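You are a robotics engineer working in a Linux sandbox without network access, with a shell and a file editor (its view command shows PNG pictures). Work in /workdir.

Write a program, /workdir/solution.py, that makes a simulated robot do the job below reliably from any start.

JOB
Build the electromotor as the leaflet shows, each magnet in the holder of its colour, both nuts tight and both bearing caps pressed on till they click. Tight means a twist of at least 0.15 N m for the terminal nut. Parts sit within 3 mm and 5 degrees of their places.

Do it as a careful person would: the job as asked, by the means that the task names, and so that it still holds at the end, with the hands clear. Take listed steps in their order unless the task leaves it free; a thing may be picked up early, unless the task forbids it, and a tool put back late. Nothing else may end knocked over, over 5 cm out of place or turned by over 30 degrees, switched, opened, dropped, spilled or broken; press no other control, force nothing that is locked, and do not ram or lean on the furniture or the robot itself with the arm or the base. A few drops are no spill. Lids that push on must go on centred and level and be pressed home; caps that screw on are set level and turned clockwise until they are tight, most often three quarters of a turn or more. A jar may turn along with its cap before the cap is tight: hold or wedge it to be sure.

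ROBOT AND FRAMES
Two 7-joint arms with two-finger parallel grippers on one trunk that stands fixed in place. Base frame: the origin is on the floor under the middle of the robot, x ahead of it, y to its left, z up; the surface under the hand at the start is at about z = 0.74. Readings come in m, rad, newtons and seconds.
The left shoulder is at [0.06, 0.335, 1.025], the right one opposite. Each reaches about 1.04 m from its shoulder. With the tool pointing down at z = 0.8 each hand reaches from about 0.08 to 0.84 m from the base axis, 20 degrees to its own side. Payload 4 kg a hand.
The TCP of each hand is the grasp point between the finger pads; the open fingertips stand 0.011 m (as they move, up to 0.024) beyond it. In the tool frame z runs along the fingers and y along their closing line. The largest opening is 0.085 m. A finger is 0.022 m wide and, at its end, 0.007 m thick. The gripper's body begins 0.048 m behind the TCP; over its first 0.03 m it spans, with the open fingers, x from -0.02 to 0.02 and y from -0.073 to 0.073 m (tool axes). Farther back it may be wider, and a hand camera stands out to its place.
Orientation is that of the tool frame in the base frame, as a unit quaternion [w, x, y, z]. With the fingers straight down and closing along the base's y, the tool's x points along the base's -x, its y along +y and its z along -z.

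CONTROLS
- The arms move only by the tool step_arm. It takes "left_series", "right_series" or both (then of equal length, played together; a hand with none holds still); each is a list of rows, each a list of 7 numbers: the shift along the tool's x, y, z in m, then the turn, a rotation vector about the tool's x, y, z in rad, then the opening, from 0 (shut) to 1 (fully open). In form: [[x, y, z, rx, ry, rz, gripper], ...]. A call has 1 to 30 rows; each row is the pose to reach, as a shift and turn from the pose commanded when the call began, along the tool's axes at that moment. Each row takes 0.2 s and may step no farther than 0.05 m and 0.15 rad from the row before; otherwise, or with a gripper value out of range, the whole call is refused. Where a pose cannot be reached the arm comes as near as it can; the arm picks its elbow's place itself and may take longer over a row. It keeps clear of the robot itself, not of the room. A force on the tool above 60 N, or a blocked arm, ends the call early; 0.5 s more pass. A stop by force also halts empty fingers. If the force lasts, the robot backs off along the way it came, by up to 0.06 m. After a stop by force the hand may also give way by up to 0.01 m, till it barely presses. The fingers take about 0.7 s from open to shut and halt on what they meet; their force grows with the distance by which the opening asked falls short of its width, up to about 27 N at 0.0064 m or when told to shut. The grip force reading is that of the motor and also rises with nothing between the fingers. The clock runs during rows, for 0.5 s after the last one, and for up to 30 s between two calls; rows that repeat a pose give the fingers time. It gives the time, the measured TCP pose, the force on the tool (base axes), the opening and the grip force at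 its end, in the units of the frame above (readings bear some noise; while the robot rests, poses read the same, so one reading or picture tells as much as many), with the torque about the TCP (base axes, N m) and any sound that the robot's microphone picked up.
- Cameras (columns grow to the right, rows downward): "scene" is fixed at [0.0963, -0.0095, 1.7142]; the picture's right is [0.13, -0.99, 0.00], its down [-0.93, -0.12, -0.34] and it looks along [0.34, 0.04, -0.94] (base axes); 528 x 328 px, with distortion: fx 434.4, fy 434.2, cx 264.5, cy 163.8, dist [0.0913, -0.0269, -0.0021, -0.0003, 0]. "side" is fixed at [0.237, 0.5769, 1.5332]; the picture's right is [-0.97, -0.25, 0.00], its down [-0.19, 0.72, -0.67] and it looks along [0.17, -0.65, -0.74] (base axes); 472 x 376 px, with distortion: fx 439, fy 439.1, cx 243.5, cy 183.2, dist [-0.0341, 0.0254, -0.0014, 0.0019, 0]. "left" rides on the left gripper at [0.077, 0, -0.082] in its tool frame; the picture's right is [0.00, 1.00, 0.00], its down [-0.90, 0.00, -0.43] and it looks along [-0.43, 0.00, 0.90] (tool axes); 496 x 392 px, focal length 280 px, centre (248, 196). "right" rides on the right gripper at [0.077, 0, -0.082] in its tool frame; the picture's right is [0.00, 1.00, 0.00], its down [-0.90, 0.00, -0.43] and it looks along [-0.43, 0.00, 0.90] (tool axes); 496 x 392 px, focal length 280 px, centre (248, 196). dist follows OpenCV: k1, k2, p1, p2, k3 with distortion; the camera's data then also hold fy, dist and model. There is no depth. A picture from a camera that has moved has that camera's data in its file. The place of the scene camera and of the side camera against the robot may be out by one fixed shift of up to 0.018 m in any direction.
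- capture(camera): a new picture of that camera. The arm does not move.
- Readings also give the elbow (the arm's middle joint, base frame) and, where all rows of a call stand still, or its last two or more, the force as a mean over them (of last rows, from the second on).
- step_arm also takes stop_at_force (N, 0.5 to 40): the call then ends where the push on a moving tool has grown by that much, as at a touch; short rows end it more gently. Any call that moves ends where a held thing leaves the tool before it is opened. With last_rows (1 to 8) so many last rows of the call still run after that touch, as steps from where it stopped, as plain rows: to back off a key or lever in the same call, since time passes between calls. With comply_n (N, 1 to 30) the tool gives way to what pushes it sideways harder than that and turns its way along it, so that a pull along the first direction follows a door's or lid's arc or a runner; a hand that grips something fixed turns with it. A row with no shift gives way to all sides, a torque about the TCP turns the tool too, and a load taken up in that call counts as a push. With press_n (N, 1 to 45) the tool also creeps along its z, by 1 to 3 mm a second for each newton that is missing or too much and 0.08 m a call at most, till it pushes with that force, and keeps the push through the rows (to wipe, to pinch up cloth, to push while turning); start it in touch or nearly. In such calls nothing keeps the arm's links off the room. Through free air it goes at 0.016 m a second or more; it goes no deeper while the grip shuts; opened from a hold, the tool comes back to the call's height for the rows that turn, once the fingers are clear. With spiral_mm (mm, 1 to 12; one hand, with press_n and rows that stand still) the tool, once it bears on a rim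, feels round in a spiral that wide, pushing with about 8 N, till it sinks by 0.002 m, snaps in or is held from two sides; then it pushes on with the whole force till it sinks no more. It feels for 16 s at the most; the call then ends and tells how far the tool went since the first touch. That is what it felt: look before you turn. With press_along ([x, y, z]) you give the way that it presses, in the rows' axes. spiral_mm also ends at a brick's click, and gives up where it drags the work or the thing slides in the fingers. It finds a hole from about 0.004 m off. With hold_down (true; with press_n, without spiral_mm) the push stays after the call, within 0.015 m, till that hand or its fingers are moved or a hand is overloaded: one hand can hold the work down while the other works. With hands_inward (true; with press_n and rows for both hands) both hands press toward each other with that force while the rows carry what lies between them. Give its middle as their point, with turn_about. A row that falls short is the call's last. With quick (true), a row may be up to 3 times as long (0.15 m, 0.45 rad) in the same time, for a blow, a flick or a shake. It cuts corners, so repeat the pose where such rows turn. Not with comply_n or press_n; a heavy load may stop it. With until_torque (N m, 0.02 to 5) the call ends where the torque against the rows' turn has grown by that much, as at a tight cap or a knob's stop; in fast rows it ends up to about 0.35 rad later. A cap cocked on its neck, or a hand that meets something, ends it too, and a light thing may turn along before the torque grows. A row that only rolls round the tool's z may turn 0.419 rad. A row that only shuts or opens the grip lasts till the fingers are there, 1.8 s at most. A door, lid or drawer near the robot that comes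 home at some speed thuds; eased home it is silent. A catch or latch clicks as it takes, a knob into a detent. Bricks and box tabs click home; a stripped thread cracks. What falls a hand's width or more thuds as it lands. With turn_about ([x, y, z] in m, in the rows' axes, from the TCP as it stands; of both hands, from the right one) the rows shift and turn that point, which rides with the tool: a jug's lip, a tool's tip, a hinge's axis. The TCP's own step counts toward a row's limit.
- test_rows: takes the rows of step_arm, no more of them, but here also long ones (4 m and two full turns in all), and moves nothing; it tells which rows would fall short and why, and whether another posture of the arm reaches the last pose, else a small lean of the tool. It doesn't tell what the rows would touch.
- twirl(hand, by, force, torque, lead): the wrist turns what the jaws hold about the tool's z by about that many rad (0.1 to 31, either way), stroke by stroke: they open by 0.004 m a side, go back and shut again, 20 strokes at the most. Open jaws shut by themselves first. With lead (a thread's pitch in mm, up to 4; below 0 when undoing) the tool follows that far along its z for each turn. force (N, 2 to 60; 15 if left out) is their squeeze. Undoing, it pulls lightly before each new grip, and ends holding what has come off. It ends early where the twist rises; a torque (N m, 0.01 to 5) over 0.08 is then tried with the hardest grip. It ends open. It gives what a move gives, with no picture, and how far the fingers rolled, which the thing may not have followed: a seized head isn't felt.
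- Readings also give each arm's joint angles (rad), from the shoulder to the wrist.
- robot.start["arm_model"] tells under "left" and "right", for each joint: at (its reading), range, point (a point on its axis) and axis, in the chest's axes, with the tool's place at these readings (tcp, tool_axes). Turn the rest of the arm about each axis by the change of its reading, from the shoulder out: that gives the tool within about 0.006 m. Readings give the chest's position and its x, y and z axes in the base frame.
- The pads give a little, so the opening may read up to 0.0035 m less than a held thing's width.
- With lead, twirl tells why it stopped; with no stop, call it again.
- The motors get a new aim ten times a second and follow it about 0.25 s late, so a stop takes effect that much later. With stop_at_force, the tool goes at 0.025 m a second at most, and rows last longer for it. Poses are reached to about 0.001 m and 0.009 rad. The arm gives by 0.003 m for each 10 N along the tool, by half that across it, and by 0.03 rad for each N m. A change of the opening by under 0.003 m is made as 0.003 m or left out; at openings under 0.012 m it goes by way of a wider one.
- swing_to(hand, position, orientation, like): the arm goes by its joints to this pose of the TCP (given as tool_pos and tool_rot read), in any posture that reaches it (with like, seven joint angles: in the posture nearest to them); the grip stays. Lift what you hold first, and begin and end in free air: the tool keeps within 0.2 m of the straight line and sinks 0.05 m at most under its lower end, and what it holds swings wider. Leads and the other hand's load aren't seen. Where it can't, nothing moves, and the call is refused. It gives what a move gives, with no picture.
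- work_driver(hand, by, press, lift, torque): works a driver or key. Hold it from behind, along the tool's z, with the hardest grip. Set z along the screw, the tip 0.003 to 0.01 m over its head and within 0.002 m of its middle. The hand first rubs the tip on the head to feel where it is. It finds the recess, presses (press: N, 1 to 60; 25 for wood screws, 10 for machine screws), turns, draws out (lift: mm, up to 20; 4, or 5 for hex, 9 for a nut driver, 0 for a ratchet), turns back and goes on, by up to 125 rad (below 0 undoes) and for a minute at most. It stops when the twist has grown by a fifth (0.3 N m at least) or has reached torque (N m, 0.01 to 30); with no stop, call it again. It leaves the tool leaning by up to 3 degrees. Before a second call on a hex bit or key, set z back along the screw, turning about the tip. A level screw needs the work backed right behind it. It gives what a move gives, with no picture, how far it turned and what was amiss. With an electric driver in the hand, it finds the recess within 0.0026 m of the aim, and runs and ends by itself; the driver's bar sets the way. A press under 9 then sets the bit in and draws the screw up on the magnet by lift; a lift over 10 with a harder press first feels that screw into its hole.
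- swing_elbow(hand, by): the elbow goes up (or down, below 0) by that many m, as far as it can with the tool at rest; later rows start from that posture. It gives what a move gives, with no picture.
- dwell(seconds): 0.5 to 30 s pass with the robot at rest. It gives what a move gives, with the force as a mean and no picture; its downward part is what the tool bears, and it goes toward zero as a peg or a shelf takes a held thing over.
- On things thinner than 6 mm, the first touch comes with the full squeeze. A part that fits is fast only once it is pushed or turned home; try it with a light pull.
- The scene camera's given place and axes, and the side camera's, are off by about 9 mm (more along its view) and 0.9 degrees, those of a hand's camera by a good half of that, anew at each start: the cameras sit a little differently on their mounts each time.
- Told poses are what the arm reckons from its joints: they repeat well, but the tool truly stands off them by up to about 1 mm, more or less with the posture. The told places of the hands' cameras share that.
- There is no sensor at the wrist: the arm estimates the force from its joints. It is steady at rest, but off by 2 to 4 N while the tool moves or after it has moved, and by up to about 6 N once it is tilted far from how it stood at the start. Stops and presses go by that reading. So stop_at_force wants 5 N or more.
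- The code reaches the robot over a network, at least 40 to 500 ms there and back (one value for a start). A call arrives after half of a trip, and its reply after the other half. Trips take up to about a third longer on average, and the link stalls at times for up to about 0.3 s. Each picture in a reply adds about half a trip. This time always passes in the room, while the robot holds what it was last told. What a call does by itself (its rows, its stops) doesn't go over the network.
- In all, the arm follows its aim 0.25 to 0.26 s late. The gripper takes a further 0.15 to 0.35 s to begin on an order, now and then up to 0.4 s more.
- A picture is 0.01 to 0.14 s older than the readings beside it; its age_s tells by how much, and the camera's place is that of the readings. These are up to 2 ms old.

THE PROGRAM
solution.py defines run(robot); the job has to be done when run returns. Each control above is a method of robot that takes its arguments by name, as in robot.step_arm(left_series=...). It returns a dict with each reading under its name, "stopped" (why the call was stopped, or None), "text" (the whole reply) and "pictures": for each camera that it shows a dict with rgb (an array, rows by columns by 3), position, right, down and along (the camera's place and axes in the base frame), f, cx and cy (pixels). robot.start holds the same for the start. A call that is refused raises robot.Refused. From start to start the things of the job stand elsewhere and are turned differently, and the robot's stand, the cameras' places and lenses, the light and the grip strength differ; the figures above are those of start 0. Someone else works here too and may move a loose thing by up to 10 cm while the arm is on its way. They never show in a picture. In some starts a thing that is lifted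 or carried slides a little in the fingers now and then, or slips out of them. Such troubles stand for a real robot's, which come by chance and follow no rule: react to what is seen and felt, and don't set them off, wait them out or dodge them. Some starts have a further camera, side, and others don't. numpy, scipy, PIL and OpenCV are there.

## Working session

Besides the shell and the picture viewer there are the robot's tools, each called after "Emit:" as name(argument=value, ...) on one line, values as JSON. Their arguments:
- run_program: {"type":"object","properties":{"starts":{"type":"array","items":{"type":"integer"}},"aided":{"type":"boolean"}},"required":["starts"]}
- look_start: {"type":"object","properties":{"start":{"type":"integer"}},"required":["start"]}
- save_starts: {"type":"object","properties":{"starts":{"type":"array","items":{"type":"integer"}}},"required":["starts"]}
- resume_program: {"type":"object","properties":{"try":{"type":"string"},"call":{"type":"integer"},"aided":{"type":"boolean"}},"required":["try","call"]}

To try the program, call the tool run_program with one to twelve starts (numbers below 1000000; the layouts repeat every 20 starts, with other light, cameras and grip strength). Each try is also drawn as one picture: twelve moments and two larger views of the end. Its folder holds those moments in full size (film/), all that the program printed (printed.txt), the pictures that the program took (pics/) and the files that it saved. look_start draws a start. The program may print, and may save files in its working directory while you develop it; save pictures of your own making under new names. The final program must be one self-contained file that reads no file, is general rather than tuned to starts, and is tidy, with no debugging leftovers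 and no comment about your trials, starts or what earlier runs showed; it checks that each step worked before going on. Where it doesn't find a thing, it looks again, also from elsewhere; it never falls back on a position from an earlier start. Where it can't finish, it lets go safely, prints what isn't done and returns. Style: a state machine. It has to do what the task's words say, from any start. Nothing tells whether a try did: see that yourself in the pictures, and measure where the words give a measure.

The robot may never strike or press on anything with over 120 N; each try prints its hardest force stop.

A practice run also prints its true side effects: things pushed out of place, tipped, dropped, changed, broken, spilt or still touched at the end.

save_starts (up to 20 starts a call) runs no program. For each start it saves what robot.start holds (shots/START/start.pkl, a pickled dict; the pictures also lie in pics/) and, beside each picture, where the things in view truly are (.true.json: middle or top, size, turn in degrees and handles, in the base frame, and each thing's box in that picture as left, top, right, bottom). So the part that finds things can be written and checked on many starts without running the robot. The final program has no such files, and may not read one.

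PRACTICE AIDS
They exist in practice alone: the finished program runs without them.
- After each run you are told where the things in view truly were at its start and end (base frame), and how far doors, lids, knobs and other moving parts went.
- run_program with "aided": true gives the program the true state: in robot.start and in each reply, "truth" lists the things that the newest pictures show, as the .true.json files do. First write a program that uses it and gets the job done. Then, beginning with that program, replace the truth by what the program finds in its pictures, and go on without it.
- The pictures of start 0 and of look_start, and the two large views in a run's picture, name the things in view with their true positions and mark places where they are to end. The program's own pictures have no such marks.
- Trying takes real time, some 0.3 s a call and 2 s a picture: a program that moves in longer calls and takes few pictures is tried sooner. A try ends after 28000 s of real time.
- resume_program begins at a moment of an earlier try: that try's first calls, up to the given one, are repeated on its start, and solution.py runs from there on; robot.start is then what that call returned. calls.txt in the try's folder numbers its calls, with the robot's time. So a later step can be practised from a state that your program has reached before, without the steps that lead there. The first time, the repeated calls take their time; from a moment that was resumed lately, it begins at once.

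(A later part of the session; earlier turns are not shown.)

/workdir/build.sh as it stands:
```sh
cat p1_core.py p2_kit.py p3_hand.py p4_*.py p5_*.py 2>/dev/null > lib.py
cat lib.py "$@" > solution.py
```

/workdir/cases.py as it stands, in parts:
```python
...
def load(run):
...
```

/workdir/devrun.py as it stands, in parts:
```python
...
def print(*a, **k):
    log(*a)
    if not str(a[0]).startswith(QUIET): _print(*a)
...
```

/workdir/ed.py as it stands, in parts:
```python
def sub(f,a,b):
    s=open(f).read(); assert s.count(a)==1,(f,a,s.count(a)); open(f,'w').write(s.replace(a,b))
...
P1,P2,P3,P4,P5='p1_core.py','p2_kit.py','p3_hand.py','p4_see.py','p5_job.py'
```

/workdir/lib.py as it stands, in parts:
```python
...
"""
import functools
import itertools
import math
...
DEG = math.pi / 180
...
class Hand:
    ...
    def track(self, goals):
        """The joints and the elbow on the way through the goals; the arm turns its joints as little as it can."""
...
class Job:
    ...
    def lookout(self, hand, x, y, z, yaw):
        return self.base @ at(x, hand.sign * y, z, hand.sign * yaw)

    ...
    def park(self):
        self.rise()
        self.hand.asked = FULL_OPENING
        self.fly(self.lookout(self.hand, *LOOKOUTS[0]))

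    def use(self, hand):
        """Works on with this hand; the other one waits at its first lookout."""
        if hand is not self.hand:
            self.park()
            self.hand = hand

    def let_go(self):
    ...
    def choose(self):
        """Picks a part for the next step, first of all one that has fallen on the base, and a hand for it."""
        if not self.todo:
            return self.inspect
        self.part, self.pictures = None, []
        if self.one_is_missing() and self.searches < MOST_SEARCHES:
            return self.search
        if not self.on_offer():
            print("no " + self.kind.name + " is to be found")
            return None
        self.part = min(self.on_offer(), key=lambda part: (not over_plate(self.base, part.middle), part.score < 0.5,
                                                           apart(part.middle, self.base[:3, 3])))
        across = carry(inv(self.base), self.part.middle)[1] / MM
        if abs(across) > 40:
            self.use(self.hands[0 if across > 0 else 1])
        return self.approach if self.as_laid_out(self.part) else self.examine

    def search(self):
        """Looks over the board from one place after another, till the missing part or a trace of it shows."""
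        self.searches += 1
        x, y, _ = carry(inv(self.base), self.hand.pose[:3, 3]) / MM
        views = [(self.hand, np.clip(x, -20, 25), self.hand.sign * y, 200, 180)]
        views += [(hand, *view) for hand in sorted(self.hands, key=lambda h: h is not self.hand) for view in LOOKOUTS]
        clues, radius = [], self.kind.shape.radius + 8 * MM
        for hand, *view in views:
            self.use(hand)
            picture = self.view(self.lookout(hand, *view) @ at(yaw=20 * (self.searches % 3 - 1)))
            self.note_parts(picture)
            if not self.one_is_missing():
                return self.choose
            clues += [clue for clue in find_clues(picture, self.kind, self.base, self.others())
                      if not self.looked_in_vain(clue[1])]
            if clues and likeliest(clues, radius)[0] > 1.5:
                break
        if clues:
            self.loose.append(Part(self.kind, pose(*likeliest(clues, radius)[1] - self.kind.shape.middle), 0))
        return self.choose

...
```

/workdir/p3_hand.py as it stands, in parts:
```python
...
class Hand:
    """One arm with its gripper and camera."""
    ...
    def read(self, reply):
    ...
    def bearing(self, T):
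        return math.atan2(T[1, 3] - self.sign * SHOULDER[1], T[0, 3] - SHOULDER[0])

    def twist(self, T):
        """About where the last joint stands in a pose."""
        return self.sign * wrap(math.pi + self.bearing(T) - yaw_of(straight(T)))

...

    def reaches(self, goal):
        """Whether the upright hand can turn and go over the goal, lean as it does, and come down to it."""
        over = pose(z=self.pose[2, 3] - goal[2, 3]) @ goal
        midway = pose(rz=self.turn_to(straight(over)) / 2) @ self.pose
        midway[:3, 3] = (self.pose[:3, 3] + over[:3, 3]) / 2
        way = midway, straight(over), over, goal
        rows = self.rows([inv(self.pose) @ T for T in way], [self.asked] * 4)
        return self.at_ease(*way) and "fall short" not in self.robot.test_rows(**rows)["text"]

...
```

```bash
cd /workdir && cat t34.py; python3 - <<'E'
import pickle, numpy as np
np.set_printoptions(precision=2, suppress=True, linewidth=200)
T=pickle.load(open('runs/034_start91/track.pkl','rb'))
for n,name,kw,r in T[:70]:
    if name!='capture': print(n,name,np.array(r['left_tool_pos']),np.array(r['left_joint angles']),np.array(r['left_elbow']))
import glob
s=pickle.load(open(sorted(glob.glob('shots/*/start.pkl'))[0],'rb'))
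print(s['arm_model']['left'])
E
ls shots
```

```text
import pickle,numpy as np,sys
from lib import *
np.set_printoptions(precision=3,suppress=True,linewidth=200)
st=pickle.load(open('shots/15/start.pkl','rb'))
def fk(side,q):
    m=st['arm_model'][side]; T=np.eye(4); ax=[];pts=[]
    for a,p,q0,qi in zip(m['axis'],m['point'],m['at'],q):
        a=np.array(a)/np.linalg.norm(a); p=np.array(p)
        ax.append(T[:3,:3]@a); pts.append(carry(T,p))
        T=T@pose(*p,*a*(qi-q0))@pose(*-p)
    tool=np.eye(4); tool[:3,:3]=np.array(m['tool_axes']).T; tool[:3,3]=m['tcp']
    tool=T@tool; ax=np.array(ax); pts=np.array(pts)
    J=np.r_[np.cross(ax,tool[:3,3]-pts).T,ax.T]
    return tool,J,pts
def follow_ik(side,q,goal,w=np.ones(7),n=30):
    T0=fk(side,q)[0]; step=unpack(inv(T0)@goal); q=np.array(q,float)
    for k in range(1,n+1):
        G=T0@pose(*step*k/n)
        for _ in range(3):
            T,J,_p=fk(side,q)
            e=np.r_[G[:3,3]-T[:3,3],Rotation.from_matrix(G[:3,:3]@T[:3,:3].T).as_rotvec()]
            q+=w*(J.T@np.linalg.solve(J@(w[:,None]*J.T)+1e-6*np.eye(6),e))
    return q
if __name__=='__main__':
  tr=pickle.load(open('runs/032_start35/track.pkl','rb'))
  for a,b in list(zip(tr,tr[1:]))[:130]:
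    for side in ('left','right'):
        q0,q1=(np.array(t[3][side+'_joint angles']) for t in (a,b))
        if abs(q1-q0).max()>0.35 and b[1]=='step_arm':
            q=follow_ik(side,q0,fk(side,q1)[0])
            print(b[0],side,'q',q1,'elbow before',a[3][side+'_elbow'][1],'true',b[3][side+'_elbow'][1],'minnorm',fk(side,q)[2][3][1].round(3), 'wrist y', fk(side,q1)[2][5][1].round(3))
3 step_arm [0.44 0.35 1.09] [ 2.19 -0.28  2.01  1.56  0.26  1.46  0.51] [0.14 0.41 1.43]
4 step_arm [0.45 0.36 1.09] [ 2.28 -0.25  2.19  1.54  0.2   1.46 -0.1 ] [0.14 0.39 1.43]
5 step_arm [0.45 0.36 1.09] [ 2.28 -0.25  2.19  1.54  0.2   1.46 -0.1 ] [0.14 0.39 1.43]
6 step_arm [0.45 0.36 1.09] [ 2.28 -0.25  2.19  1.54  0.2   1.46 -0.1 ] [0.14 0.39 1.43]
7 step_arm [0.45 0.36 1.09] [ 2.28 -0.25  2.19  1.54  0.2   1.46 -0.1 ] [0.14 0.39 1.43]
9 step_arm [0.45 0.36 1.09] [ 2.28 -0.25  2.18  1.54  0.2   1.46 -0.1 ] [0.14 0.4  1.43]
11 step_arm [0.45 0.36 1.09] [ 2.28 -0.25  2.18  1.54  0.21  1.46 -0.1 ] [0.14 0.39 1.43]
13 step_arm [0.45 0.36 1.09] [ 2.28 -0.25  2.18  1.54  0.21  1.46 -0.1 ] [0.14 0.39 1.43]
15 step_arm [0.45 0.36 1.09] [ 2.28 -0.25  2.18  1.54  0.21  1.46 -0.1 ] [0.14 0.39 1.43]
17 step_arm [0.43 0.08 0.96] [ 3.02 -0.6   2.09  1.67  0.55  1.2  -1.06] [0.29 0.34 1.38]
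19 step_arm [0.4  0.08 0.87] [ 3.06 -0.69  2.13  1.89  0.71  0.97 -1.25] [0.32 0.34 1.35]
21 step_arm [0.42 0.1  0.87] [ 2.89 -0.95  1.77  1.87  1.    1.24  0.11] [0.39 0.4  1.28]
23 step_arm [0.42 0.07 0.96] [ 2.94 -0.85  1.67  1.68  0.85  1.42  0.19] [0.37 0.38 1.31]
25 step_arm [0.44 0.35 0.98] [ 2.12 -0.55  1.77  1.81  0.57  1.26 -0.52] [0.18 0.51 1.39]
27 step_arm [0.34 0.25 0.88] [ 2.41 -0.49  1.9   2.27  0.65  0.81 -0.95] [0.21 0.45 1.4 ]
29 step_arm [0.34 0.25 0.85] [ 2.5  -0.54  2.    2.31  0.76  0.74 -1.03] [0.24 0.44 1.39]
30 step_arm [0.34 0.25 0.81] [ 2.65 -0.6   2.2   2.35  0.92  0.62 -1.17] [0.27 0.43 1.38]
32 step_arm [0.34 0.25 0.81] [ 2.65 -0.6   2.2   2.35  0.91  0.62 -1.17] [0.27 0.43 1.38]
34 step_arm [0.34 0.25 0.87] [ 2.44 -0.48  1.93  2.28  0.66  0.8  -0.96] [0.21 0.44 1.4 ]
35 step_arm [0.42 0.04 0.87] [ 3.06 -1.14  1.6   1.75  1.15  1.48 -1.63] [0.44 0.35 1.21]
36 step_arm [0.42 0.04 0.87] [ 3.06 -1.13  1.6   1.75  1.15  1.48 -1.63] [0.44 0.35 1.21]
37 step_arm [0.42 0.04 0.87] [ 3.06 -1.14  1.6   1.74  1.15  1.48 -1.63] [0.44 0.35 1.21]
38 step_arm [0.42 0.04 0.87] [ 3.06 -1.14  1.6   1.74  1.15  1.48 -1.63] [0.44 0.35 1.21]
39 step_arm [0.42 0.04 0.87] [ 3.06 -1.14  1.6   1.74  1.15  1.47 -1.63] [0.44 0.35 1.21]
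40 step_arm [0.42 0.04 0.87] [ 3.06 -1.14  1.6   1.74  1.15  1.47 -1.63] [0.44 0.35 1.21]
43 step_arm [0.35 0.27 0.87] [ 2.37 -1.13  1.32  2.26  1.08  1.48 -1.51] [0.34 0.59 1.21]
44 step_arm [0.35 0.27 0.82] [ 2.41 -1.22  1.45  2.33  1.23  1.42 -1.57] [0.36 0.58 1.18]
46 step_arm [0.35 0.27 0.81] [ 2.42 -1.24  1.49  2.34  1.27  1.41 -1.6 ] [0.36 0.58 1.17]
47 step_arm [0.35 0.27 0.81] [ 2.42 -1.24  1.49  2.34  1.27  1.4  -1.6 ] [0.36 0.58 1.17]
48 step_arm [0.35 0.27 0.85] [ 2.39 -1.17  1.38  2.29  1.14  1.45 -1.55] [0.35 0.58 1.2 ]
49 step_arm [0.35 0.27 0.89] [ 2.28 -0.65  1.68  2.24  0.8   1.   -2.89] [0.23 0.51 1.36]
51 step_arm [0.35 0.27 0.89] [ 2.37 -1.15  1.26  2.25  1.06  1.53 -0.89] [0.34 0.59 1.2 ]
52 step_arm [0.35 0.27 0.89] [ 2.44 -1.28  1.15  2.24  1.08  1.7   0.58] [0.37 0.58 1.15]
54 step_arm [0.35 0.27 0.89] [ 2.3  -0.89  1.47  2.24  0.95  1.24 -1.11] [0.28 0.56 1.3 ]
56 step_arm [0.35 0.27 0.84] [ 2.36 -0.91  1.65  2.33  1.1   1.08 -1.39] [0.3  0.55 1.29]
57 step_arm [0.35 0.27 0.81] [ 2.41 -0.95  1.74  2.34  1.19  1.04 -1.44] [0.32 0.55 1.27]
59 step_arm [0.35 0.27 0.81] [ 2.41 -0.95  1.74  2.34  1.19  1.04 -1.44] [0.32 0.55 1.27]
61 step_arm [0.35 0.27 0.87] [ 2.31 -0.86  1.54  2.26  0.97  1.16 -1.3 ] [0.28 0.55 1.3 ]
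62 step_arm [0.42 0.04 0.87] [ 3.06 -1.11  1.64  1.74  1.12  1.44 -1.6 ] [0.43 0.35 1.22]
63 step_arm [0.42 0.04 0.87] [ 3.06 -1.1   1.64  1.74  1.12  1.44 -1.6 ] [0.43 0.35 1.22]
64 step_arm [0.42 0.04 0.88] [ 3.06 -1.1   1.64  1.73  1.11  1.44 -1.59] [0.43 0.35 1.22]
65 step_arm [0.42 0.04 0.88] [ 3.06 -1.1   1.64  1.73  1.11  1.44 -1.59] [0.43 0.35 1.22]
66 step_arm [0.42 0.03 0.88] [ 3.06 -1.11  1.64  1.72  1.11  1.45 -1.59] [0.43 0.35 1.22]
67 step_arm [0.42 0.03 0.88] [ 3.06 -1.11  1.64  1.72  1.11  1.45 -1.59] [0.43 0.35 1.22]
70 step_arm [0.35 0.24 0.87] [ 2.51 -1.23  1.25  2.25  1.11  1.59 -0.62] [0.38 0.56 1.17]
71 step_arm [0.35 0.24 0.82] [ 2.53 -1.32  1.37  2.31  1.26  1.55 -0.67] [0.4  0.55 1.13]
73 step_arm [0.35 0.24 0.81] [ 2.53 -1.35  1.4   2.32  1.29  1.54 -0.67] [0.4  0.56 1.12]
74 step_arm [0.35 0.24 0.81] [ 2.54 -1.35  1.41  2.32  1.29  1.55 -0.67] [0.4  0.55 1.12]
75 step_arm [0.35 0.24 0.85] [ 2.52 -1.27  1.31  2.27  1.17  1.58 -0.63] [0.39 0.55 1.16]
76 step_arm [0.35 0.24 0.89] [ 2.53 -1.29  1.16  2.22  1.09  1.71  0.61] [0.4  0.55 1.15]
78 step_arm [0.35 0.24 0.89] [ 2.4  -0.8   1.56  2.22  0.91  1.15 -1.47] [0.29 0.52 1.32]
79 step_arm [0.35 0.24 0.89] [ 2.46 -0.46  1.94  2.22  0.58  0.84 -2.6 ] [0.21 0.43 1.4 ]
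81 step_arm [0.35 0.24 0.89] [ 2.4  -0.9   1.47  2.22  0.96  1.25 -1.11] [0.31 0.54 1.29]
83 step_arm [0.35 0.25 0.84] [ 2.55 -1.39  1.26  2.29  1.23  1.68  0.88] [0.41 0.55 1.11]
84 step_arm [0.35 0.24 0.81] [ 2.56 -1.44  1.32  2.33  1.31  1.66  0.87] [0.41 0.55 1.09]
86 step_arm [0.35 0.24 0.81] [ 2.56 -1.44  1.32  2.32  1.3   1.66  0.87] [0.41 0.55 1.09]
88 step_arm [0.35 0.25 0.87] [ 2.54 -1.31  1.18  2.24  1.12  1.7   0.92] [0.4  0.55 1.14]
89 step_arm [0.42 0.04 0.87] [ 3.06 -1.13  1.61  1.74  1.15  1.46 -0.01] [0.44 0.35 1.21]
90 step_arm [0.42 0.04 0.87] [ 3.06 -1.13  1.6   1.74  1.15  1.46 -0.01] [0.44 0.35 1.21]
91 step_arm [0.42 0.03 0.87] [ 3.06 -1.1   1.64  1.74  1.12  1.43  0.  ] [0.43 0.35 1.22]
92 step_arm [0.42 0.03 0.87] [ 3.06 -1.1   1.64  1.74  1.12  1.43  0.  ] [0.43 0.35 1.22]
93 step_arm [0.42 0.03 0.87] [ 3.06 -1.1   1.64  1.74  1.12  1.43 -0.  ] [0.43 0.35 1.22]
94 step_arm [0.42 0.03 0.87] [ 3.06 -1.1   1.64  1.74  1.12  1.43 -0.  ] [0.43 0.35 1.22]
97 step_arm [0.35 0.24 0.87] [ 2.43 -0.6   1.81  2.25  0.78  0.9  -1.64] [0.25 0.47 1.38]
98 step_arm [0.35 0.24 0.82] [ 2.58 -0.68  2.01  2.31  0.96  0.77 -1.79] [0.29 0.46 1.36]
100 step_arm [0.35 0.24 0.81] [ 2.62 -0.7   2.06  2.33  1.02  0.73 -1.84] [0.3  0.45 1.35]
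101 step_arm [0.35 0.24 0.81] [ 2.62 -0.7   2.06  2.33  1.02  0.73 -1.84] [0.3  0.45 1.35]
102 step_arm [0.35 0.24 0.85] [ 2.5  -0.63  1.9   2.28  0.86  0.83 -1.71] [0.26 0.46 1.37]
103 step_arm [0.35 0.24 0.89] [ 2.55 -0.38  2.1   2.22  0.47  0.78 -2.46] [0.19 0.4  1.42]
105 step_arm [0.35 0.24 0.89] [ 2.39 -0.87  1.49  2.23  0.95  1.22 -0.65] [0.3  0.54 1.3 ]
{'at': [-0.02793, 0.17279, -0.45413, 1.48091, 0.07679, 1.50412, 2.71503], 'range': [[-3.05433, 3.05433], [-2.19911, 2.19911], [-3.05433, 3.05433], [0.03491, 2.53073], [-3.05433, 3.05433], [-2.04204, 2.04204], [-3.05433, 3.05433]], 'point': [[0.06, 0.33, -0.1284], [0.0599, 0.3354, 0.0], [0.0958, 0.3428, 0.2072], [0.1294, 0.338, 0.415], [0.3162, 0.2463, 0.4018], [0.4125, 0.2026, 0.3949], [0.4127, 0.2025, 0.2275]], 'axis': [[0.0, 0.0, -1.0], [-0.0279, 0.9996, 0.0], [0.1718, 0.0048, 0.9851], [0.4069, 0.9104, -0.0754], [0.909, -0.4117, -0.0654], [0.4127, 0.9109, 0.0011], [0.0016, 0.0005, -1.0]], 'slides': [False, False, False, False, False, False, False], 'tcp': [0.4129, 0.2026, 0.0854], 'tool_axes': [[-1.0, -0.0011, -0.0016], [-0.0011, 1.0, 0.0005], [0.0016, 0.0005, -1.0]]}
0
1
10
11
12
13
14
15
16
17
18
19
2
3
4
5
6
7
8
9
```

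```bash
cd /workdir && python3 - <<'E'
import pickle, numpy as np, glob
np.set_printoptions(precision=2, suppress=True, linewidth=200)
for i in range(20):
    s=pickle.load(open(f'shots/{i}/start.pkl','rb'))
    print(i,np.array(s['left_tool_pos']),np.array(s['left_joint angles']),np.array(s['right_tool_pos']),np.array(s['right_joint angles']))
seen=set()
for f in sorted(glob.glob('runs/*/track.pkl')):
    k=f.split('/')[1].split('_')[1]
    T=pickle.load(open(f,'rb'))
    if not T or T[0][0]>4 or k in seen: continue
    seen.add(k)
    r=T[0][3]
    L=np.array([t[3]['left_joint angles'] for t in T]); R=np.array([t[3]['right_joint angles'] for t in T])
    print(k,np.array(r['left_joint angles']),np.array(r['right_joint angles']),'|',abs(L).max(0),abs(R).max(0))
E
```

```text
0 [0.41 0.2  1.11] [-0.03  0.17 -0.45  1.48  0.08  1.5   2.72] [ 0.49 -0.23  1.02] [-0.43  0.55 -1.07  1.49  0.49  1.39  2.48]
1 [0.44 0.14 1.08] [ 0.1   0.32 -0.52  1.43  0.16  1.44  2.52] [ 0.44 -0.32  1.06] [-0.9   0.63 -1.59  1.59  0.63  1.57  2.44]
2 [0.42 0.19 1.08] [-0.04  0.21 -0.5   1.54  0.1   1.42  2.67] [ 0.46 -0.29  1.08] [-0.74  0.59 -1.47  1.47  0.59  1.6   2.45]
3 [0.5  0.22 1.05] [-0.08  0.4  -0.5   1.41  0.19  1.38  2.72] [ 0.5  -0.21  1.01] [-0.33  0.57 -0.99  1.48  0.48  1.35  2.45]
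4 [0.47 0.27 1.02] [-0.19  0.31 -0.45  1.59  0.14  1.27  2.87] [ 0.44 -0.12  1.06] [ 0.05  0.38 -0.65  1.43  0.22  1.41  2.44]
5 [0.43 0.16 1.07] [-0.28  0.41 -1.06  1.49  0.36  1.45  2.35] [ 0.5  -0.21  1.01] [-0.33  0.55 -0.97  1.48  0.46  1.35  2.47]
6 [0.43 0.16 1.11] [ 0.1   0.26 -0.45  1.38  0.11  1.53  2.61] [ 0.5  -0.21  1.03] [-0.3   0.52 -0.92  1.43  0.41  1.39  2.52]
7 [0.44 0.12 1.06] [ 0.12  0.37 -0.56  1.42  0.2   1.42  2.46] [ 0.47 -0.28  1.06] [-0.69  0.57 -1.36  1.51  0.56  1.51  2.47]
8 [0.49 0.23 1.01] [-0.51  0.67 -1.28  1.53  0.64  1.43  2.33] [ 0.44 -0.14  1.07] [-0.    0.33 -0.66  1.45  0.2   1.43  2.49]
9 [0.42 0.18 1.07] [ 0.03  0.23 -0.46  1.54  0.11  1.4   2.64] [ 0.5  -0.22  1.03] [-0.27  0.48 -0.82  1.44  0.35  1.38  2.58]
10 [0.44 0.15 1.07] [-0.14  0.36 -0.86  1.45  0.28  1.45  2.43] [ 0.43 -0.16  1.07] [-0.13  0.33 -0.78  1.5   0.23  1.41  2.49]
11 [0.46 0.28 1.08] [-0.66  0.44 -1.18  1.45  0.4   1.51  2.63] [ 0.45 -0.07  1.03] [ 0.45  0.41 -0.19  1.39  0.08  1.35  2.5 ]
12 [0.45 0.31 1.1 ] [-0.85  0.58 -1.56  1.45  0.58  1.66  2.49] [ 0.45 -0.07  1.06] [ 0.35  0.42 -0.37  1.31  0.15  1.44  2.43]
13 [0.49 0.23 1.02] [-0.13  0.4  -0.53  1.49  0.2   1.31  2.72] [ 0.42 -0.18  1.08] [-0.24  0.3  -0.85  1.5   0.23  1.44  2.52]
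14 [0.47 0.27 1.05] [-0.16  0.3  -0.42  1.51  0.12  1.36  2.87] [ 0.43 -0.16  1.11] [-0.05  0.29 -0.66  1.36  0.17  1.55  2.55]
15 [0.45 0.36 1.03] [ 2.13 -0.82  1.39  1.67  0.81  1.63  2.38] [ 0.46 -0.07  1.07] [ 0.47  0.41 -0.19  1.28  0.07  1.46  2.49]
16 [0.47 0.27 1.01] [-0.29  0.35 -0.59  1.62  0.2   1.23  2.8 ] [ 0.51 -0.19  1.02] [-0.18  0.54 -0.81  1.39  0.39  1.38  2.5 ]
17 [0.46 0.29 1.09] [-0.46  0.29 -0.75  1.45  0.2   1.48  2.85] [ 0.37 -0.03  1.01] [ 0.65  0.34 -0.14  1.58  0.05  1.23  2.34]
18 [0.45 0.08 1.07] [ 0.4   0.39 -0.27  1.29  0.1   1.47  2.48] [ 0.44 -0.31  1.07] [-0.87  0.61 -1.55  1.56  0.61  1.57  2.46]
19 [0.51 0.18 1.05] [-0.12  0.5  -0.73  1.32  0.33  1.44  2.55] [ 0.42 -0.19  1.07] [-0.42  0.33 -1.06  1.56  0.29  1.42  2.48]
start35 [ 2.11 -0.26  2.07  1.5   0.23  1.52  0.66] [ 0.79  0.33  0.01  1.36 -0.    1.45  2.36] | [3.07 1.17 2.52 2.38 1.29 1.7  2.42] [1.49 1.07 1.07 2.22 0.93 1.45 2.36]
start37 [ 0.02  0.36  0.29  1.55 -0.1   1.25 -0.42] [ 0.62  0.29 -0.17  1.49  0.05  1.36  2.36] | [0.71 0.7  0.61 2.21 0.38 1.25 1.82] [1.42 1.19 1.27 2.1  1.12 1.49 2.36]
start55 [ 0.24  0.19  0.56  1.49 -0.1   1.49 -0.38] [ 0.75  0.34 -0.04  1.5   0.01  1.3   2.35] | [1.07 0.89 0.86 2.37 0.43 1.49 2.01] [1.96 1.56 2.06 2.53 2.14 2.05 3.06]
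start71 [ 0.52  0.24  0.7   1.69 -0.16  1.27 -0.48] [ 0.6   0.28 -0.16  1.52  0.04  1.35  2.38] | [1.53 1.08 1.2  2.38 0.89 1.73 2.8 ] [1.49 1.32 1.81 2.31 1.73 1.78 3.05]
start76 [ 0.05  0.22 -0.03  1.67  0.01  1.25  0.61] [ 0.17  0.34 -0.49  1.27  0.16  1.57  2.5 ] | [1.68 1.26 0.96 2.48 0.82 1.91 2.57] [1.51 1.05 1.35 2.37 1.07 1.57 2.5 ]
start77 [ 0.29  0.35  0.68  1.51 -0.23  1.36 -0.29] [ 0.13  0.4  -0.57  1.46  0.22  1.35  2.43] | [1.34 1.16 1.46 2.53 0.77 1.36 2.14] [1.02 0.88 0.68 1.68 0.58 1.46 2.43]
start84 [-0.16  0.41 -0.24  1.32  0.09  1.43  0.62] [ 0.23  0.42 -0.49  1.42  0.2   1.35  2.42] | [0.68 0.81 0.68 2.04 0.5  1.43 1.83] [1.48 1.42 1.38 2.02 1.25 1.79 2.42]
start92 [-0.66  0.23 -0.86  1.48  0.17  1.51  0.5 ] [ 0.39  0.39 -0.28  1.23  0.11  1.54  2.48] | [1.25 1.38 1.51 2.38 1.18 1.75 2.98] [1.48 1.18 1.39 2.31 1.12 1.54 2.48]
start108 [ 0.7   0.23  0.81  1.57 -0.17  1.41 -0.58] [ 0.    0.55 -0.64  1.29  0.32  1.4   2.51] | [1.69 0.86 0.88 2.35 0.55 1.53 2.1 ] [1.52 1.08 1.26 2.37 1.07 1.77 2.51]
start113 [ 0.12  0.28 -0.13  1.31  0.03  1.55  0.46] [-0.32  0.52 -0.95  1.42  0.42  1.41  2.52] | [1.53 1.28 1.34 2.25 1.13 1.72 2.65] [1.35 1.04 1.59 2.27 1.07 1.41 2.52]
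start75 [-0.46  0.22 -0.39  1.62  0.09  1.32  0.75] [ 0.76  0.32 -0.02  1.35  0.01  1.47  2.36] | [1.05 0.94 0.93 2.35 0.77 1.32 2.56] [1.51 1.09 1.28 2.22 1.18 1.47 2.36]
start91 [ 2.19 -0.28  2.01  1.56  0.26  1.46  0.51] [-0.04  0.56 -0.7   1.34  0.36  1.36  2.48] | [3.06 1.44 2.2  2.35 1.31 1.72 2.89] [0.82 0.76 0.7  1.7  0.39 1.36 2.48]
start97 [-0.11  0.3   0.09  1.43 -0.03  1.41 -0.5 ] [ 0.73  0.32 -0.05  1.49  0.02  1.33  2.36] | [1.55 1.35 1.36 2.26 1.35 1.8  2.72] [1.45 1.19 1.31 2.09 1.1  1.55 2.36]
```

```bash
cd /workdir && cat ed.py && cp p3_hand.py p3_hand.v7.bak && python3 - <<'E'
from ed import *
sub(P3,'''    def reaches(self, goal):
''','''    def cramped(self):
        """Whether the shoulder is turned over or a joint is far round, so that the arm may run short of reach."""
        return self.joints[1] < 0 or np.abs(self.joints[[0, 2, 4]]).max() > 100 * DEG

    def loosen(self):
        """Takes its pose anew, if it can, with the elbow up and the joints near mid range; needs free air."""
        reply = self.read(self.robot.swing_elbow(hand=self.side, by=0.3))
        like = [-self.sign * self.bearing(self.pose), 0.3, 0, self.joints[3], 0, 1.3, self.twist(self.pose)]
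        with contextlib.suppress(self.robot.Refused):
            self.read(self.robot.swing_to(hand=self.side, position=reply[self.side + "_tool_pos"],
                                          orientation=reply[self.side + "_tool_rot"], like=list(map(float, like))))

    def reaches(self, goal):
''')
sub(P1,'import functools\n','import contextlib\nimport functools\n')
sub(P5,'''        """Works on with this hand; the other one waits at its first lookout."""
        if hand is not self.hand:
            self.park()
            self.hand = hand
''','''        """Works on with this hand, in an easy posture; the other one waits at its first lookout."""
        if hand is not self.hand:
            self.park()
            self.hand = hand
        if hand.cramped():
            self.park()
            hand.loosen()
''')
sub(P5,'''            self.hand = hand
            pictures = [self.view''','''            self.use(hand)
            pictures = [self.view''')
sub(P5,'''        if abs(across) > 40:
            self.use(self.hands[0 if across > 0 else 1])
''','''        self.use(self.hand if abs(across) < 40 else self.hands[0 if across > 0 else 1])
''')
E
cat > x9.py <<'E'

_loosen = Hand.loosen
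def loosen(self):
    q = self.joints; _loosen(self); print('loosened', self.side, q, '->', self.joints, self.reply['text'][-0:].split('\n')[-1][:100])
Hand.loosen = loosen
E
cat x9.py >> devrun.py; sh build.sh devrun.py; python3 -c "import solution"; rm -f log.txt
```

```text
def sub(f,a,b):
    s=open(f).read(); assert s.count(a)==1,(f,a,s.count(a)); open(f,'w').write(s.replace(a,b))
def between(f,a,b,new):
    s=open(f).read(); i=s.index(a); j=s.index(b,i); open(f,'w').write(s[:i]+new+s[j:])
P1,P2,P3,P4,P5='p1_core.py','p2_kit.py','p3_hand.py','p4_see.py','p5_job.py'
```

Emit:
run_program(starts=[91,15,35], aided=true)

```text
start 91: the program ran to its end; ended at 702 s after 291 calls; force stops 0; side effects: none; picture: runs/035_start91/film.png
truly, at the start (base frame, m): bearing post middle [0.34, 0.32, 0.789], turned -90.0 degrees; bearing post middle [0.34, 0.255, 0.789], turned -90.0 degrees; wound armature middle [0.51, -0.123, 0.787], turned 0.0 degrees; red magnet block middle [0.49, 0.325, 0.785], turned -90.0 degrees; blue magnet block middle [0.49, 0.25, 0.785], turned -90.0 degrees; brush holder middle [0.394, -0.065, 0.79], turned -90.0 degrees; brush holder middle [0.394, -0.12, 0.79], turned -90.0 degrees; bearing cap middle [0.41, 0.32, 0.772], turned -90.0 degrees; bearing cap middle [0.41, 0.255, 0.772], turned -90.0 degrees; terminal nut middle [0.33, -0.18, 0.772], turned -90.0 degrees; terminal nut middle [0.395, -0.18, 0.772], turned -90.0 degrees; electromotor leaflet middle [0.72, 0.045, 0.873], turned -94.0 degrees; motor base middle [0.42, 0.085, 0.786], turned -90.0 degrees; electromotor board middle [0.425, 0.075, 0.765], turned -90.0 degrees
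truly, at the end (base frame, m): bearing post middle [0.42, 0.139, 0.805], turned -90.0 degrees; bearing post middle [0.42, 0.026, 0.805], turned -90.0 degrees; wound armature middle [0.42, 0.086, 0.819], turned 0.0 degrees; red magnet block middle [0.394, 0.094, 0.815], turned -90.0 degrees; blue magnet block middle [0.446, 0.095, 0.815], turned -90.0 degrees; brush holder middle [0.39, 0.046, 0.806], turned -90.0 degrees; brush holder middle [0.45, 0.047, 0.806], turned 91.0 degrees; bearing cap middle [0.42, 0.139, 0.832], turned -89.0 degrees; bearing cap middle [0.42, 0.026, 0.832], turned -90.0 degrees; terminal nut middle [0.464, 0.046, 0.8], turned 171.0 degrees; terminal nut middle [0.376, 0.046, 0.8], turned -116.0 degrees; motor base middle [0.42, 0.084, 0.786], turned -90.0 degrees; electromotor board middle [0.425, 0.075, 0.765], turned -90.0 degrees; electromotor leaflet middle [0.72, 0.045, 0.873], turned -94.0 degrees
loosened left [ 2.33 -0.34  2.23  1.8   0.29  1.15 -0.2 ] -> [-0.17  0.25 -0.12  1.78  0.04  1.12  0.02] chest axes: [[1.0, 0.0, 0.0], [0.0, 1.0, 0.0], [0.0, 0.0, 1.0]]
robot time 701.5 real 414 calls 291
elbows [ 0.33 -0.43]

start 15: the program ran to its end; ended at 702 s after 297 calls; force stops 0; side effects: none; picture: runs/035_start15/film.png
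truly, at the start (base frame, m): bearing post middle [0.34, 0.37, 0.789], turned -90.0 degrees; bearing post middle [0.34, 0.305, 0.789], turned -90.0 degrees; wound armature middle [0.51, -0.073, 0.787], turned 0.0 degrees; red magnet block middle [0.49, 0.375, 0.785], turned -90.0 degrees; blue magnet block middle [0.49, 0.3, 0.785], turned -90.0 degrees; brush holder middle [0.394, -0.015, 0.79], turned -90.0 degrees; brush holder middle [0.394, -0.07, 0.79], turned -90.0 degrees; bearing cap middle [0.41, 0.37, 0.772], turned -90.0 degrees; bearing cap middle [0.41, 0.305, 0.772], turned -90.0 degrees; terminal nut middle [0.33, -0.13, 0.772], turned -90.0 degrees; terminal nut middle [0.395, -0.13, 0.772], turned -90.0 degrees; motor base middle [0.42, 0.135, 0.786], turned -90.0 degrees; electromotor board middle [0.425, 0.125, 0.765], turned -90.0 degrees; electromotor leaflet middle [0.743, 0.059, 0.873], turned -106.0 degrees
truly, at the end (base frame, m): bearing post middle [0.421, 0.189, 0.805], turned -90.0 degrees; bearing post middle [0.421, 0.076, 0.805], turned -90.0 degrees; wound armature middle [0.421, 0.137, 0.819], turned 0.0 degrees; red magnet block middle [0.395, 0.145, 0.815], turned -90.0 degrees; blue magnet block middle [0.447, 0.144, 0.815], turned -89.0 degrees; brush holder middle [0.39, 0.096, 0.806], turned -93.0 degrees; brush holder middle [0.45, 0.097, 0.806], turned 90.0 degrees; bearing cap middle [0.421, 0.189, 0.832], turned 89.0 degrees; bearing cap middle [0.421, 0.076, 0.832], turned -90.0 degrees; terminal nut middle [0.464, 0.096, 0.8], turned 169.0 degrees; terminal nut middle [0.376, 0.097, 0.8], turned -133.0 degrees; motor base middle [0.42, 0.134, 0.786], turned -90.0 degrees; electromotor board middle [0.425, 0.125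, 0.765], turned -90.0 degrees; electromotor leaflet middle [0.743, 0.059, 0.873], turned -106.0 degrees
loosened left [ 2.21 -0.36  2.23  1.78  0.31  1.16 -0.08] -> [-0.09  0.26  0.13  1.76 -0.04  1.12  0.24] chest axes: [[1.0, 0.0, 0.0], [0.0, 1.0, 0.0], [0.0, 0.0, 1.0]]
robot time 702.2 real 409 calls 297
elbows [ 0.31 -0.39]

start 35: the program ran to its end; ended at 679 s after 290 calls; force stops 0; side effects: none; picture: runs/035_start35/film.png
truly, at the start (base frame, m): bearing post middle [0.34, 0.37, 0.789], turned -90.0 degrees; bearing post middle [0.34, 0.305, 0.789], turned -90.0 degrees; wound armature middle [0.51, -0.073, 0.787], turned 0.0 degrees; red magnet block middle [0.49, 0.375, 0.785], turned -90.0 degrees; blue magnet block middle [0.49, 0.3, 0.785], turned -90.0 degrees; brush holder middle [0.394, -0.015, 0.79], turned -90.0 degrees; brush holder middle [0.394, -0.07, 0.79], turned -90.0 degrees; bearing cap middle [0.41, 0.37, 0.772], turned -90.0 degrees; bearing cap middle [0.41, 0.305, 0.772], turned -90.0 degrees; terminal nut middle [0.33, -0.13, 0.772], turned -90.0 degrees; terminal nut middle [0.395, -0.13, 0.772], turned -90.0 degrees; motor base middle [0.42, 0.135, 0.786], turned -90.0 degrees; electromotor board middle [0.425, 0.125, 0.765], turned -90.0 degrees; electromotor leaflet middle [0.743, 0.059, 0.873], turned -106.0 degrees
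truly, at the end (base frame, m): bearing post middle [0.42, 0.189, 0.805], turned -90.0 degrees; bearing post middle [0.42, 0.076, 0.805], turned -90.0 degrees; wound armature middle [0.421, 0.137, 0.819], turned 0.0 degrees; red magnet block middle [0.394, 0.144, 0.815], turned -90.0 degrees; blue magnet block middle [0.446, 0.144, 0.815], turned -90.0 degrees; brush holder middle [0.39, 0.097, 0.806], turned -90.0 degrees; brush holder middle [0.451, 0.096, 0.806], turned 90.0 degrees; bearing cap middle [0.42, 0.189, 0.832], turned 90.0 degrees; bearing cap middle [0.42, 0.076, 0.832], turned -90.0 degrees; terminal nut middle [0.464, 0.096, 0.8], turned 170.0 degrees; terminal nut middle [0.376, 0.096, 0.8], turned -118.0 degrees; motor base middle [0.42, 0.134, 0.786], turned -90.0 degrees; electromotor board middle [0.425, 0.125, 0.765], turned -90.0 degrees; electromotor leaflet middle [0.743, 0.059, 0.873], turned -106.0 degrees
loosened left [ 2.25 -0.34  2.28  1.78  0.29  1.15 -0.07] -> [-0.31  0.26 -0.14  1.76  0.04  1.12  0.14] chest axes: [[1.0, 0.0, 0.0], [0.0, 1.0, 0.0], [0.0, 0.0, 1.0]]
robot time 679.0 real 387 calls 290
elbows [ 0.29 -0.37]
```

```bash
cd /workdir && grep placed runs/035_start15/log.txt; sh build.sh && python3 -c "import solution" && awk 'length>118' solution.py | wc -l && wc -l solution.py && cp solution.py solution.clean036.bak && cat p2_kit.py
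```

```text
placed bearing post [-0.57  0.09  1.06  0.21  1.38 -0.42] 0.97
placed bearing post [-1.05 -0.03  1.29 -0.07  2.51 -0.28] 0.97
placed brush holder [-0.19 -0.06 -0.74 -0.18  0.44 -2.79] 0.92
placed brush holder [ 0.48  0.09 -0.03  0.21 -1.09  1.13] 0.91
placed terminal nut [-0.05 -0.04 -0.34 -0.3   0.43 -0.07] 0.97
placed terminal nut [ 0.05 -0.17  0.08 -1.36 -0.37  0.1 ] 0.97
placed armature [-0.    0.   -0.24 -0.75  0.2  -0.76] 0.58
placed bearing cap [-0.17 -0.01  0.34 -0.07  1.42  0.48] 0.94
placed bearing cap [-0.11  0.03 -0.4   0.26  0.86 -0.12] 0.92
placed red magnet [-0.74 -0.18  0.62 -0.49  2.11  0.56] 0.65
placed blue magnet [-0.85  0.28  1.17  0.8   2.45  0.21] 0.76
placed end [ 0.13 -0.16  0.   -0.01  0.02  0.07] 0.91
placed end [ 0.18 -0.52  0.   -0.05  0.07 -0.19] 0.92
placed end [ 0.2  -0.56  0.07 -0.22 -0.18 -1.62] 0.81
placed end [ 0.33 -0.29 -0.03  0.04  0.54  0.11] 0.89
placed end [ 0.28 -0.13  0.05  0.46 -0.29  0.05] 0.92
placed end [-0.15 -0.02 -0.06  0.36  0.51 -0.03] 0.92
placed end [0.26 0.12 0.15 0.54 0.19 0.07] 0.79
placed end [ 0.25 -0.28 -0.01 -0.61  0.18 -0.4 ] 0.95
placed end [ 0.26 -0.52  0.03 -0.15 -0.04 -0.7 ] 0.96
placed end [ 0.08 -0.06  0.03 -0.01  0.51  0.75] 0.8
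placed end [ 0.3  -0.71  0.13 -0.25 -0.25  0.15] 0.84
0
1850 solution.py


# ---------------------------------------------------------------- the kit (mm; z from a thing's foot)

PLATE_SIZE, PLATE_TOP = (129.0, 168.9), 16.0
BOARD_SIZE, BOARD_MIDDLE, BOARD_THICKNESS = (290.0, 600.0), (5.0, -10.0), 25.0
LEAFLET_X, WALL_Y = 160.0, -700.0
SOCKETS_Y = (55.0, -58.0)
STUD_X, PIN_X, BRUSH_Y = 44.0, 22.0, -38.0
HOLDER_X, HOLDER_Y = 26.0, 10.0


def base_shape():
    bodies, marks = [box(*PLATE_SIZE, 1, PLATE_TOP)], []
    screens = [box(67, 35, PLATE_TOP, 18.3, 0, HOLDER_Y)]
    for side in (1, -1):
        for y in SOCKETS_Y:
            bodies.append(box(8.8, 12.1, PLATE_TOP, 17.4, side * 19.6, y))
            marks.append(circle(5.1, 18.7, side * 20, y, 12))
        bodies += [box(15.8, 35.6, 30.1, 42.2, side * HOLDER_X, HOLDER_Y),
                   rod(6, PLATE_TOP, 38, side * STUD_X, BRUSH_Y, 12),
                   rod(3.4, PLATE_TOP, 24, side * PIN_X, BRUSH_Y, 12)]
        screens.append(box(15, 35, PLATE_TOP, 30.1, side * HOLDER_X, HOLDER_Y))
    return Shape(bodies + [box(30.4, 18.4, PLATE_TOP, 30, 0, y) for y in SOCKETS_Y], marks, screens, spacing=2.0)


def fittings():
    """What is fixed on the base and the board, sorted by colour."""
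    def holder(side):
        return box(15.8, 35.6, 30, 42.2, side * HOLDER_X, HOLDER_Y)

    sockets = [box(length, width, PLATE_TOP, top, 0, y)
               for y in SOCKETS_Y for length, width, top in ((30.4, 18.4, 30), (48, 12, 19))]
    pins, studs = ([rod(width, PLATE_TOP, top, side * x, BRUSH_Y, 8) for side in (1, -1)]
                   for width, top, x in ((3.4, 24, PIN_X), (6, 38, STUD_X)))
    return [Shape(screens=sockets + pins, tints="black white"),
            Shape(screens=studs, tints="gold"),
            Shape(screens=[box(67, 35, PLATE_TOP, 30, 0, HOLDER_Y)], tints="black white iron"),
            Shape(screens=[holder(-1)], tints="red black"),
            Shape(screens=[holder(1)], tints="blue black white iron"),
            Shape(screens=[box(18, 115, -5, 0, -128.2, 220.5)], tints="black white wood gold")]


def post_shape():
    def prong(side):
        levels = [(35.9, 2.2, 0), (43.7, 2.2, 0), (47.2, 4.2, 0), (48, 4.7, 0.8)]
        return np.array([rect(12 - cut - inner, 12 - 2 * cut, z, side * (12 - cut + inner) / 2)
                         for z, inner, cut in levels])
    trunk = np.array([rect(21.4, 9.4, 0), rect(24, 12, 1.6), rect(24, 12, 36)])
    return Shape([trunk, prong(1), prong(-1)], tints="white ivory")


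def brush_shape():
    holes = (7.5, -13.6), (5.5, 8.5)
    marks = [rect(13.6, 8.4, 12.3, -2.05), rect(9.3, 8.4, 12.3, 17.05),
             *(circle(width, 12, x, 0, 14) for width, x in holes),
             *(circle(width, 0, x, 0, 14)[::-1] for width, x in holes)]
    block, blade, tip = box(44.1, 15.8, 0, 12, -0.45), box(1, 8, 12, 45, 22.3), box(4, 8, 45, 50, 21)
    return Shape([block, blade], marks, [tip], "black gold")


def armature_shape():
    bodies = [rod(37.8, -5, 25, corners=24), rod(3.6, -71.6, 65.2, corners=12), rod(13.8, -46.6, -30.5),
              rod(17.8, 65.2, 71.8), rod(8.3, -50.4, -48.2, corners=12), rod(8.3, 45.3, 47.5, corners=12)]
    return Shape([along_y(body) for body in bodies], (), [along_y(rod(30, -12, 32))], "white black gold red wood")


def nut_shape():
    marks = circle(6.5, 14.1, corners=14), circle(6.5, 0, corners=14)[::-1]
    return Shape([rod(23.35, 4.4, 14.1, corners=32), rod(14, 0, 4.5)], marks, tints="red")


def cap_shape():
    bodies = box(29.2, 17, 0, 12, bevel=0.6), rod(4.4, 12, 14, corners=12)
    return Shape(bodies, [rect(24.6, 12.6, 0)[::-1]], tints="gold")


def magnet_shape(colour):
    return Shape([box(10, 30, 0, 40, bevel=0.8)], [rect(8.2, 28.2, 40), rect(8.2, 28.2, 0)[::-1]], tints=colour)


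def resting(shape, turned):
    """The pose of a turned shape on a level top, its middle over the origin."""
    return pose(*-carry(turned, shape.middle)[:2], -heights([(shape, turned)]).min()) @ turned


class Kind:
    """A sort of part.

    `rests` lists how it is likely to lie, upright first, and `sides` how it can be put down. `twin`
    is the least turn in degrees that leaves the upright part as it was. `holds` lists grips from
    above: the fingertips' place on the part and the width between them. `lead` is the height over
    its seat at which it first meets something, and `push` the force in newtons that seats it.
    `stand` is what it is laid out on.
    """

    def __init__(self, name, shape, rests, twin, holds, lead, push, stand=None):
        self.name, self.shape = name, shape
        self.rests = [resting(shape, pose(rx=rx * DEG, ry=ry * DEG)) for rx, ry in [(0, 0), *rests]]
        lying = [pose(rx=math.pi / 2) @ at(yaw=yaw) for yaw in range(0, 360, min(twin, 90))]
        self.sides = [resting(shape, T) for T in (at(), pose(rx=math.pi), *lying)]
        self.twin, self.holds, self.lead, self.push, self.stand = twin, holds, lead, push, stand

    def off(self, seat, place):
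        """How far a part is from a seat: sideways and upward in mm, and its turn in degrees."""
        off = inv(seat) @ place
        yaw = 0 if self is NUT else abs(wrap(yaw_of(off), self.twin * DEG))
        return math.hypot(*off[:2, 3]) / MM, off[2, 3] / MM, max(tilt_of(off), yaw) / DEG


BASE, FITTINGS = base_shape(), fittings()
PLATE = Shape(screens=[box(*PLATE_SIZE, 0, PLATE_TOP),
                       *(box(22, 22, 0, 10, x, y) for x in (-61, 61) for y in (-81, 81))])
BOARD = Shape(screens=[box(*BOARD_SIZE, -BOARD_THICKNESS, 0, *BOARD_MIDDLE)])
PLATE_FACE = Shape(screens=[box(*PLATE_SIZE, PLATE_TOP - 0.1, PLATE_TOP)])
BOARD_FACE = Shape(screens=[box(*BOARD_SIZE, -0.1, 0, *BOARD_MIDDLE)])
TABLE = Shape(screens=[box(800, 1400, -60, -BOARD_THICKNESS)])
LEAFLET = Shape(screens=[[rect(200, 1000, -BOARD_THICKNESS, LEAFLET_X + 100), rect(10, 1000, 245, LEAFLET_X + 100)]])

POST = Kind("bearing post", post_shape(), [(90, 0), (0, 90)], 180,
            [(at(0, 0, 22), 12), (at(0, 0, 22, 90), 24)], 14, 12)
BRUSH = Kind("brush holder", brush_shape(), [(90, 0), (-90, 0), (0, 90), (0, 221)], 360,
             [(at(-6, 0, 3), 16)], 22, 10)
NUT = Kind("terminal nut", nut_shape(), [(90, 0), (180, 0)], 30, [(at(0, 0, 7), 23.4)], 10, 5,
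           Shape(screens=[rod(4, 0, 10)]))
ARMATURE = Kind("armature", armature_shape(), [], 360, [(at(0, 10, -6, 90), 38)], 18, 12,
                Shape(screens=[box(20, 8, -22, 4, 0, y) for y in (-58, 55)], tints="wood gold white"))
CAP = Kind("bearing cap", cap_shape(), [(90, 0), (0, 90), (180, 0)], 180,
           [(at(0, 0, 3, 90), 29), (at(0, 0, 6), 17)], 5, 10)
RED_MAGNET, BLUE_MAGNET = (
    Kind(colour + " magnet", magnet_shape(colour), [(90, 0), (0, 90)], 180,
         [(at(x, 0, 23), 30) for x in (-6, 6)], 12, 10, Shape(screens=[box(17, 37, 0, 6)], tints="wood gold white"))
    for colour in ("red", "blue"))
ARMATURE.rests = [at(z=22)]
LETTER = np.array([(5, y, z) for y in range(-4, 5) for z in range(22, 32)]) * MM
KINDS = POST, BRUSH, NUT, ARMATURE, CAP, RED_MAGNET, BLUE_MAGNET

# The leaflet's steps in their order: a part and its seat on the base.
STEPS = [*((POST, at(0, y, PLATE_TOP)) for y in SOCKETS_Y[::-1]),
         (BRUSH, at(-30.45, BRUSH_Y, PLATE_TOP)), (BRUSH, at(30.45, BRUSH_Y, PLATE_TOP, 180)),
         *((NUT, at(x, BRUSH_Y, 28)) for x in (-STUD_X, STUD_X)),
         (ARMATURE, at(0, 0, 54)),
         *((CAP, at(0, y, 60)) for y in SOCKETS_Y[::-1]),
         (RED_MAGNET, at(-HOLDER_X, HOLDER_Y, 30)), (BLUE_MAGNET, at(HOLDER_X, HOLDER_Y, 30))]
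```

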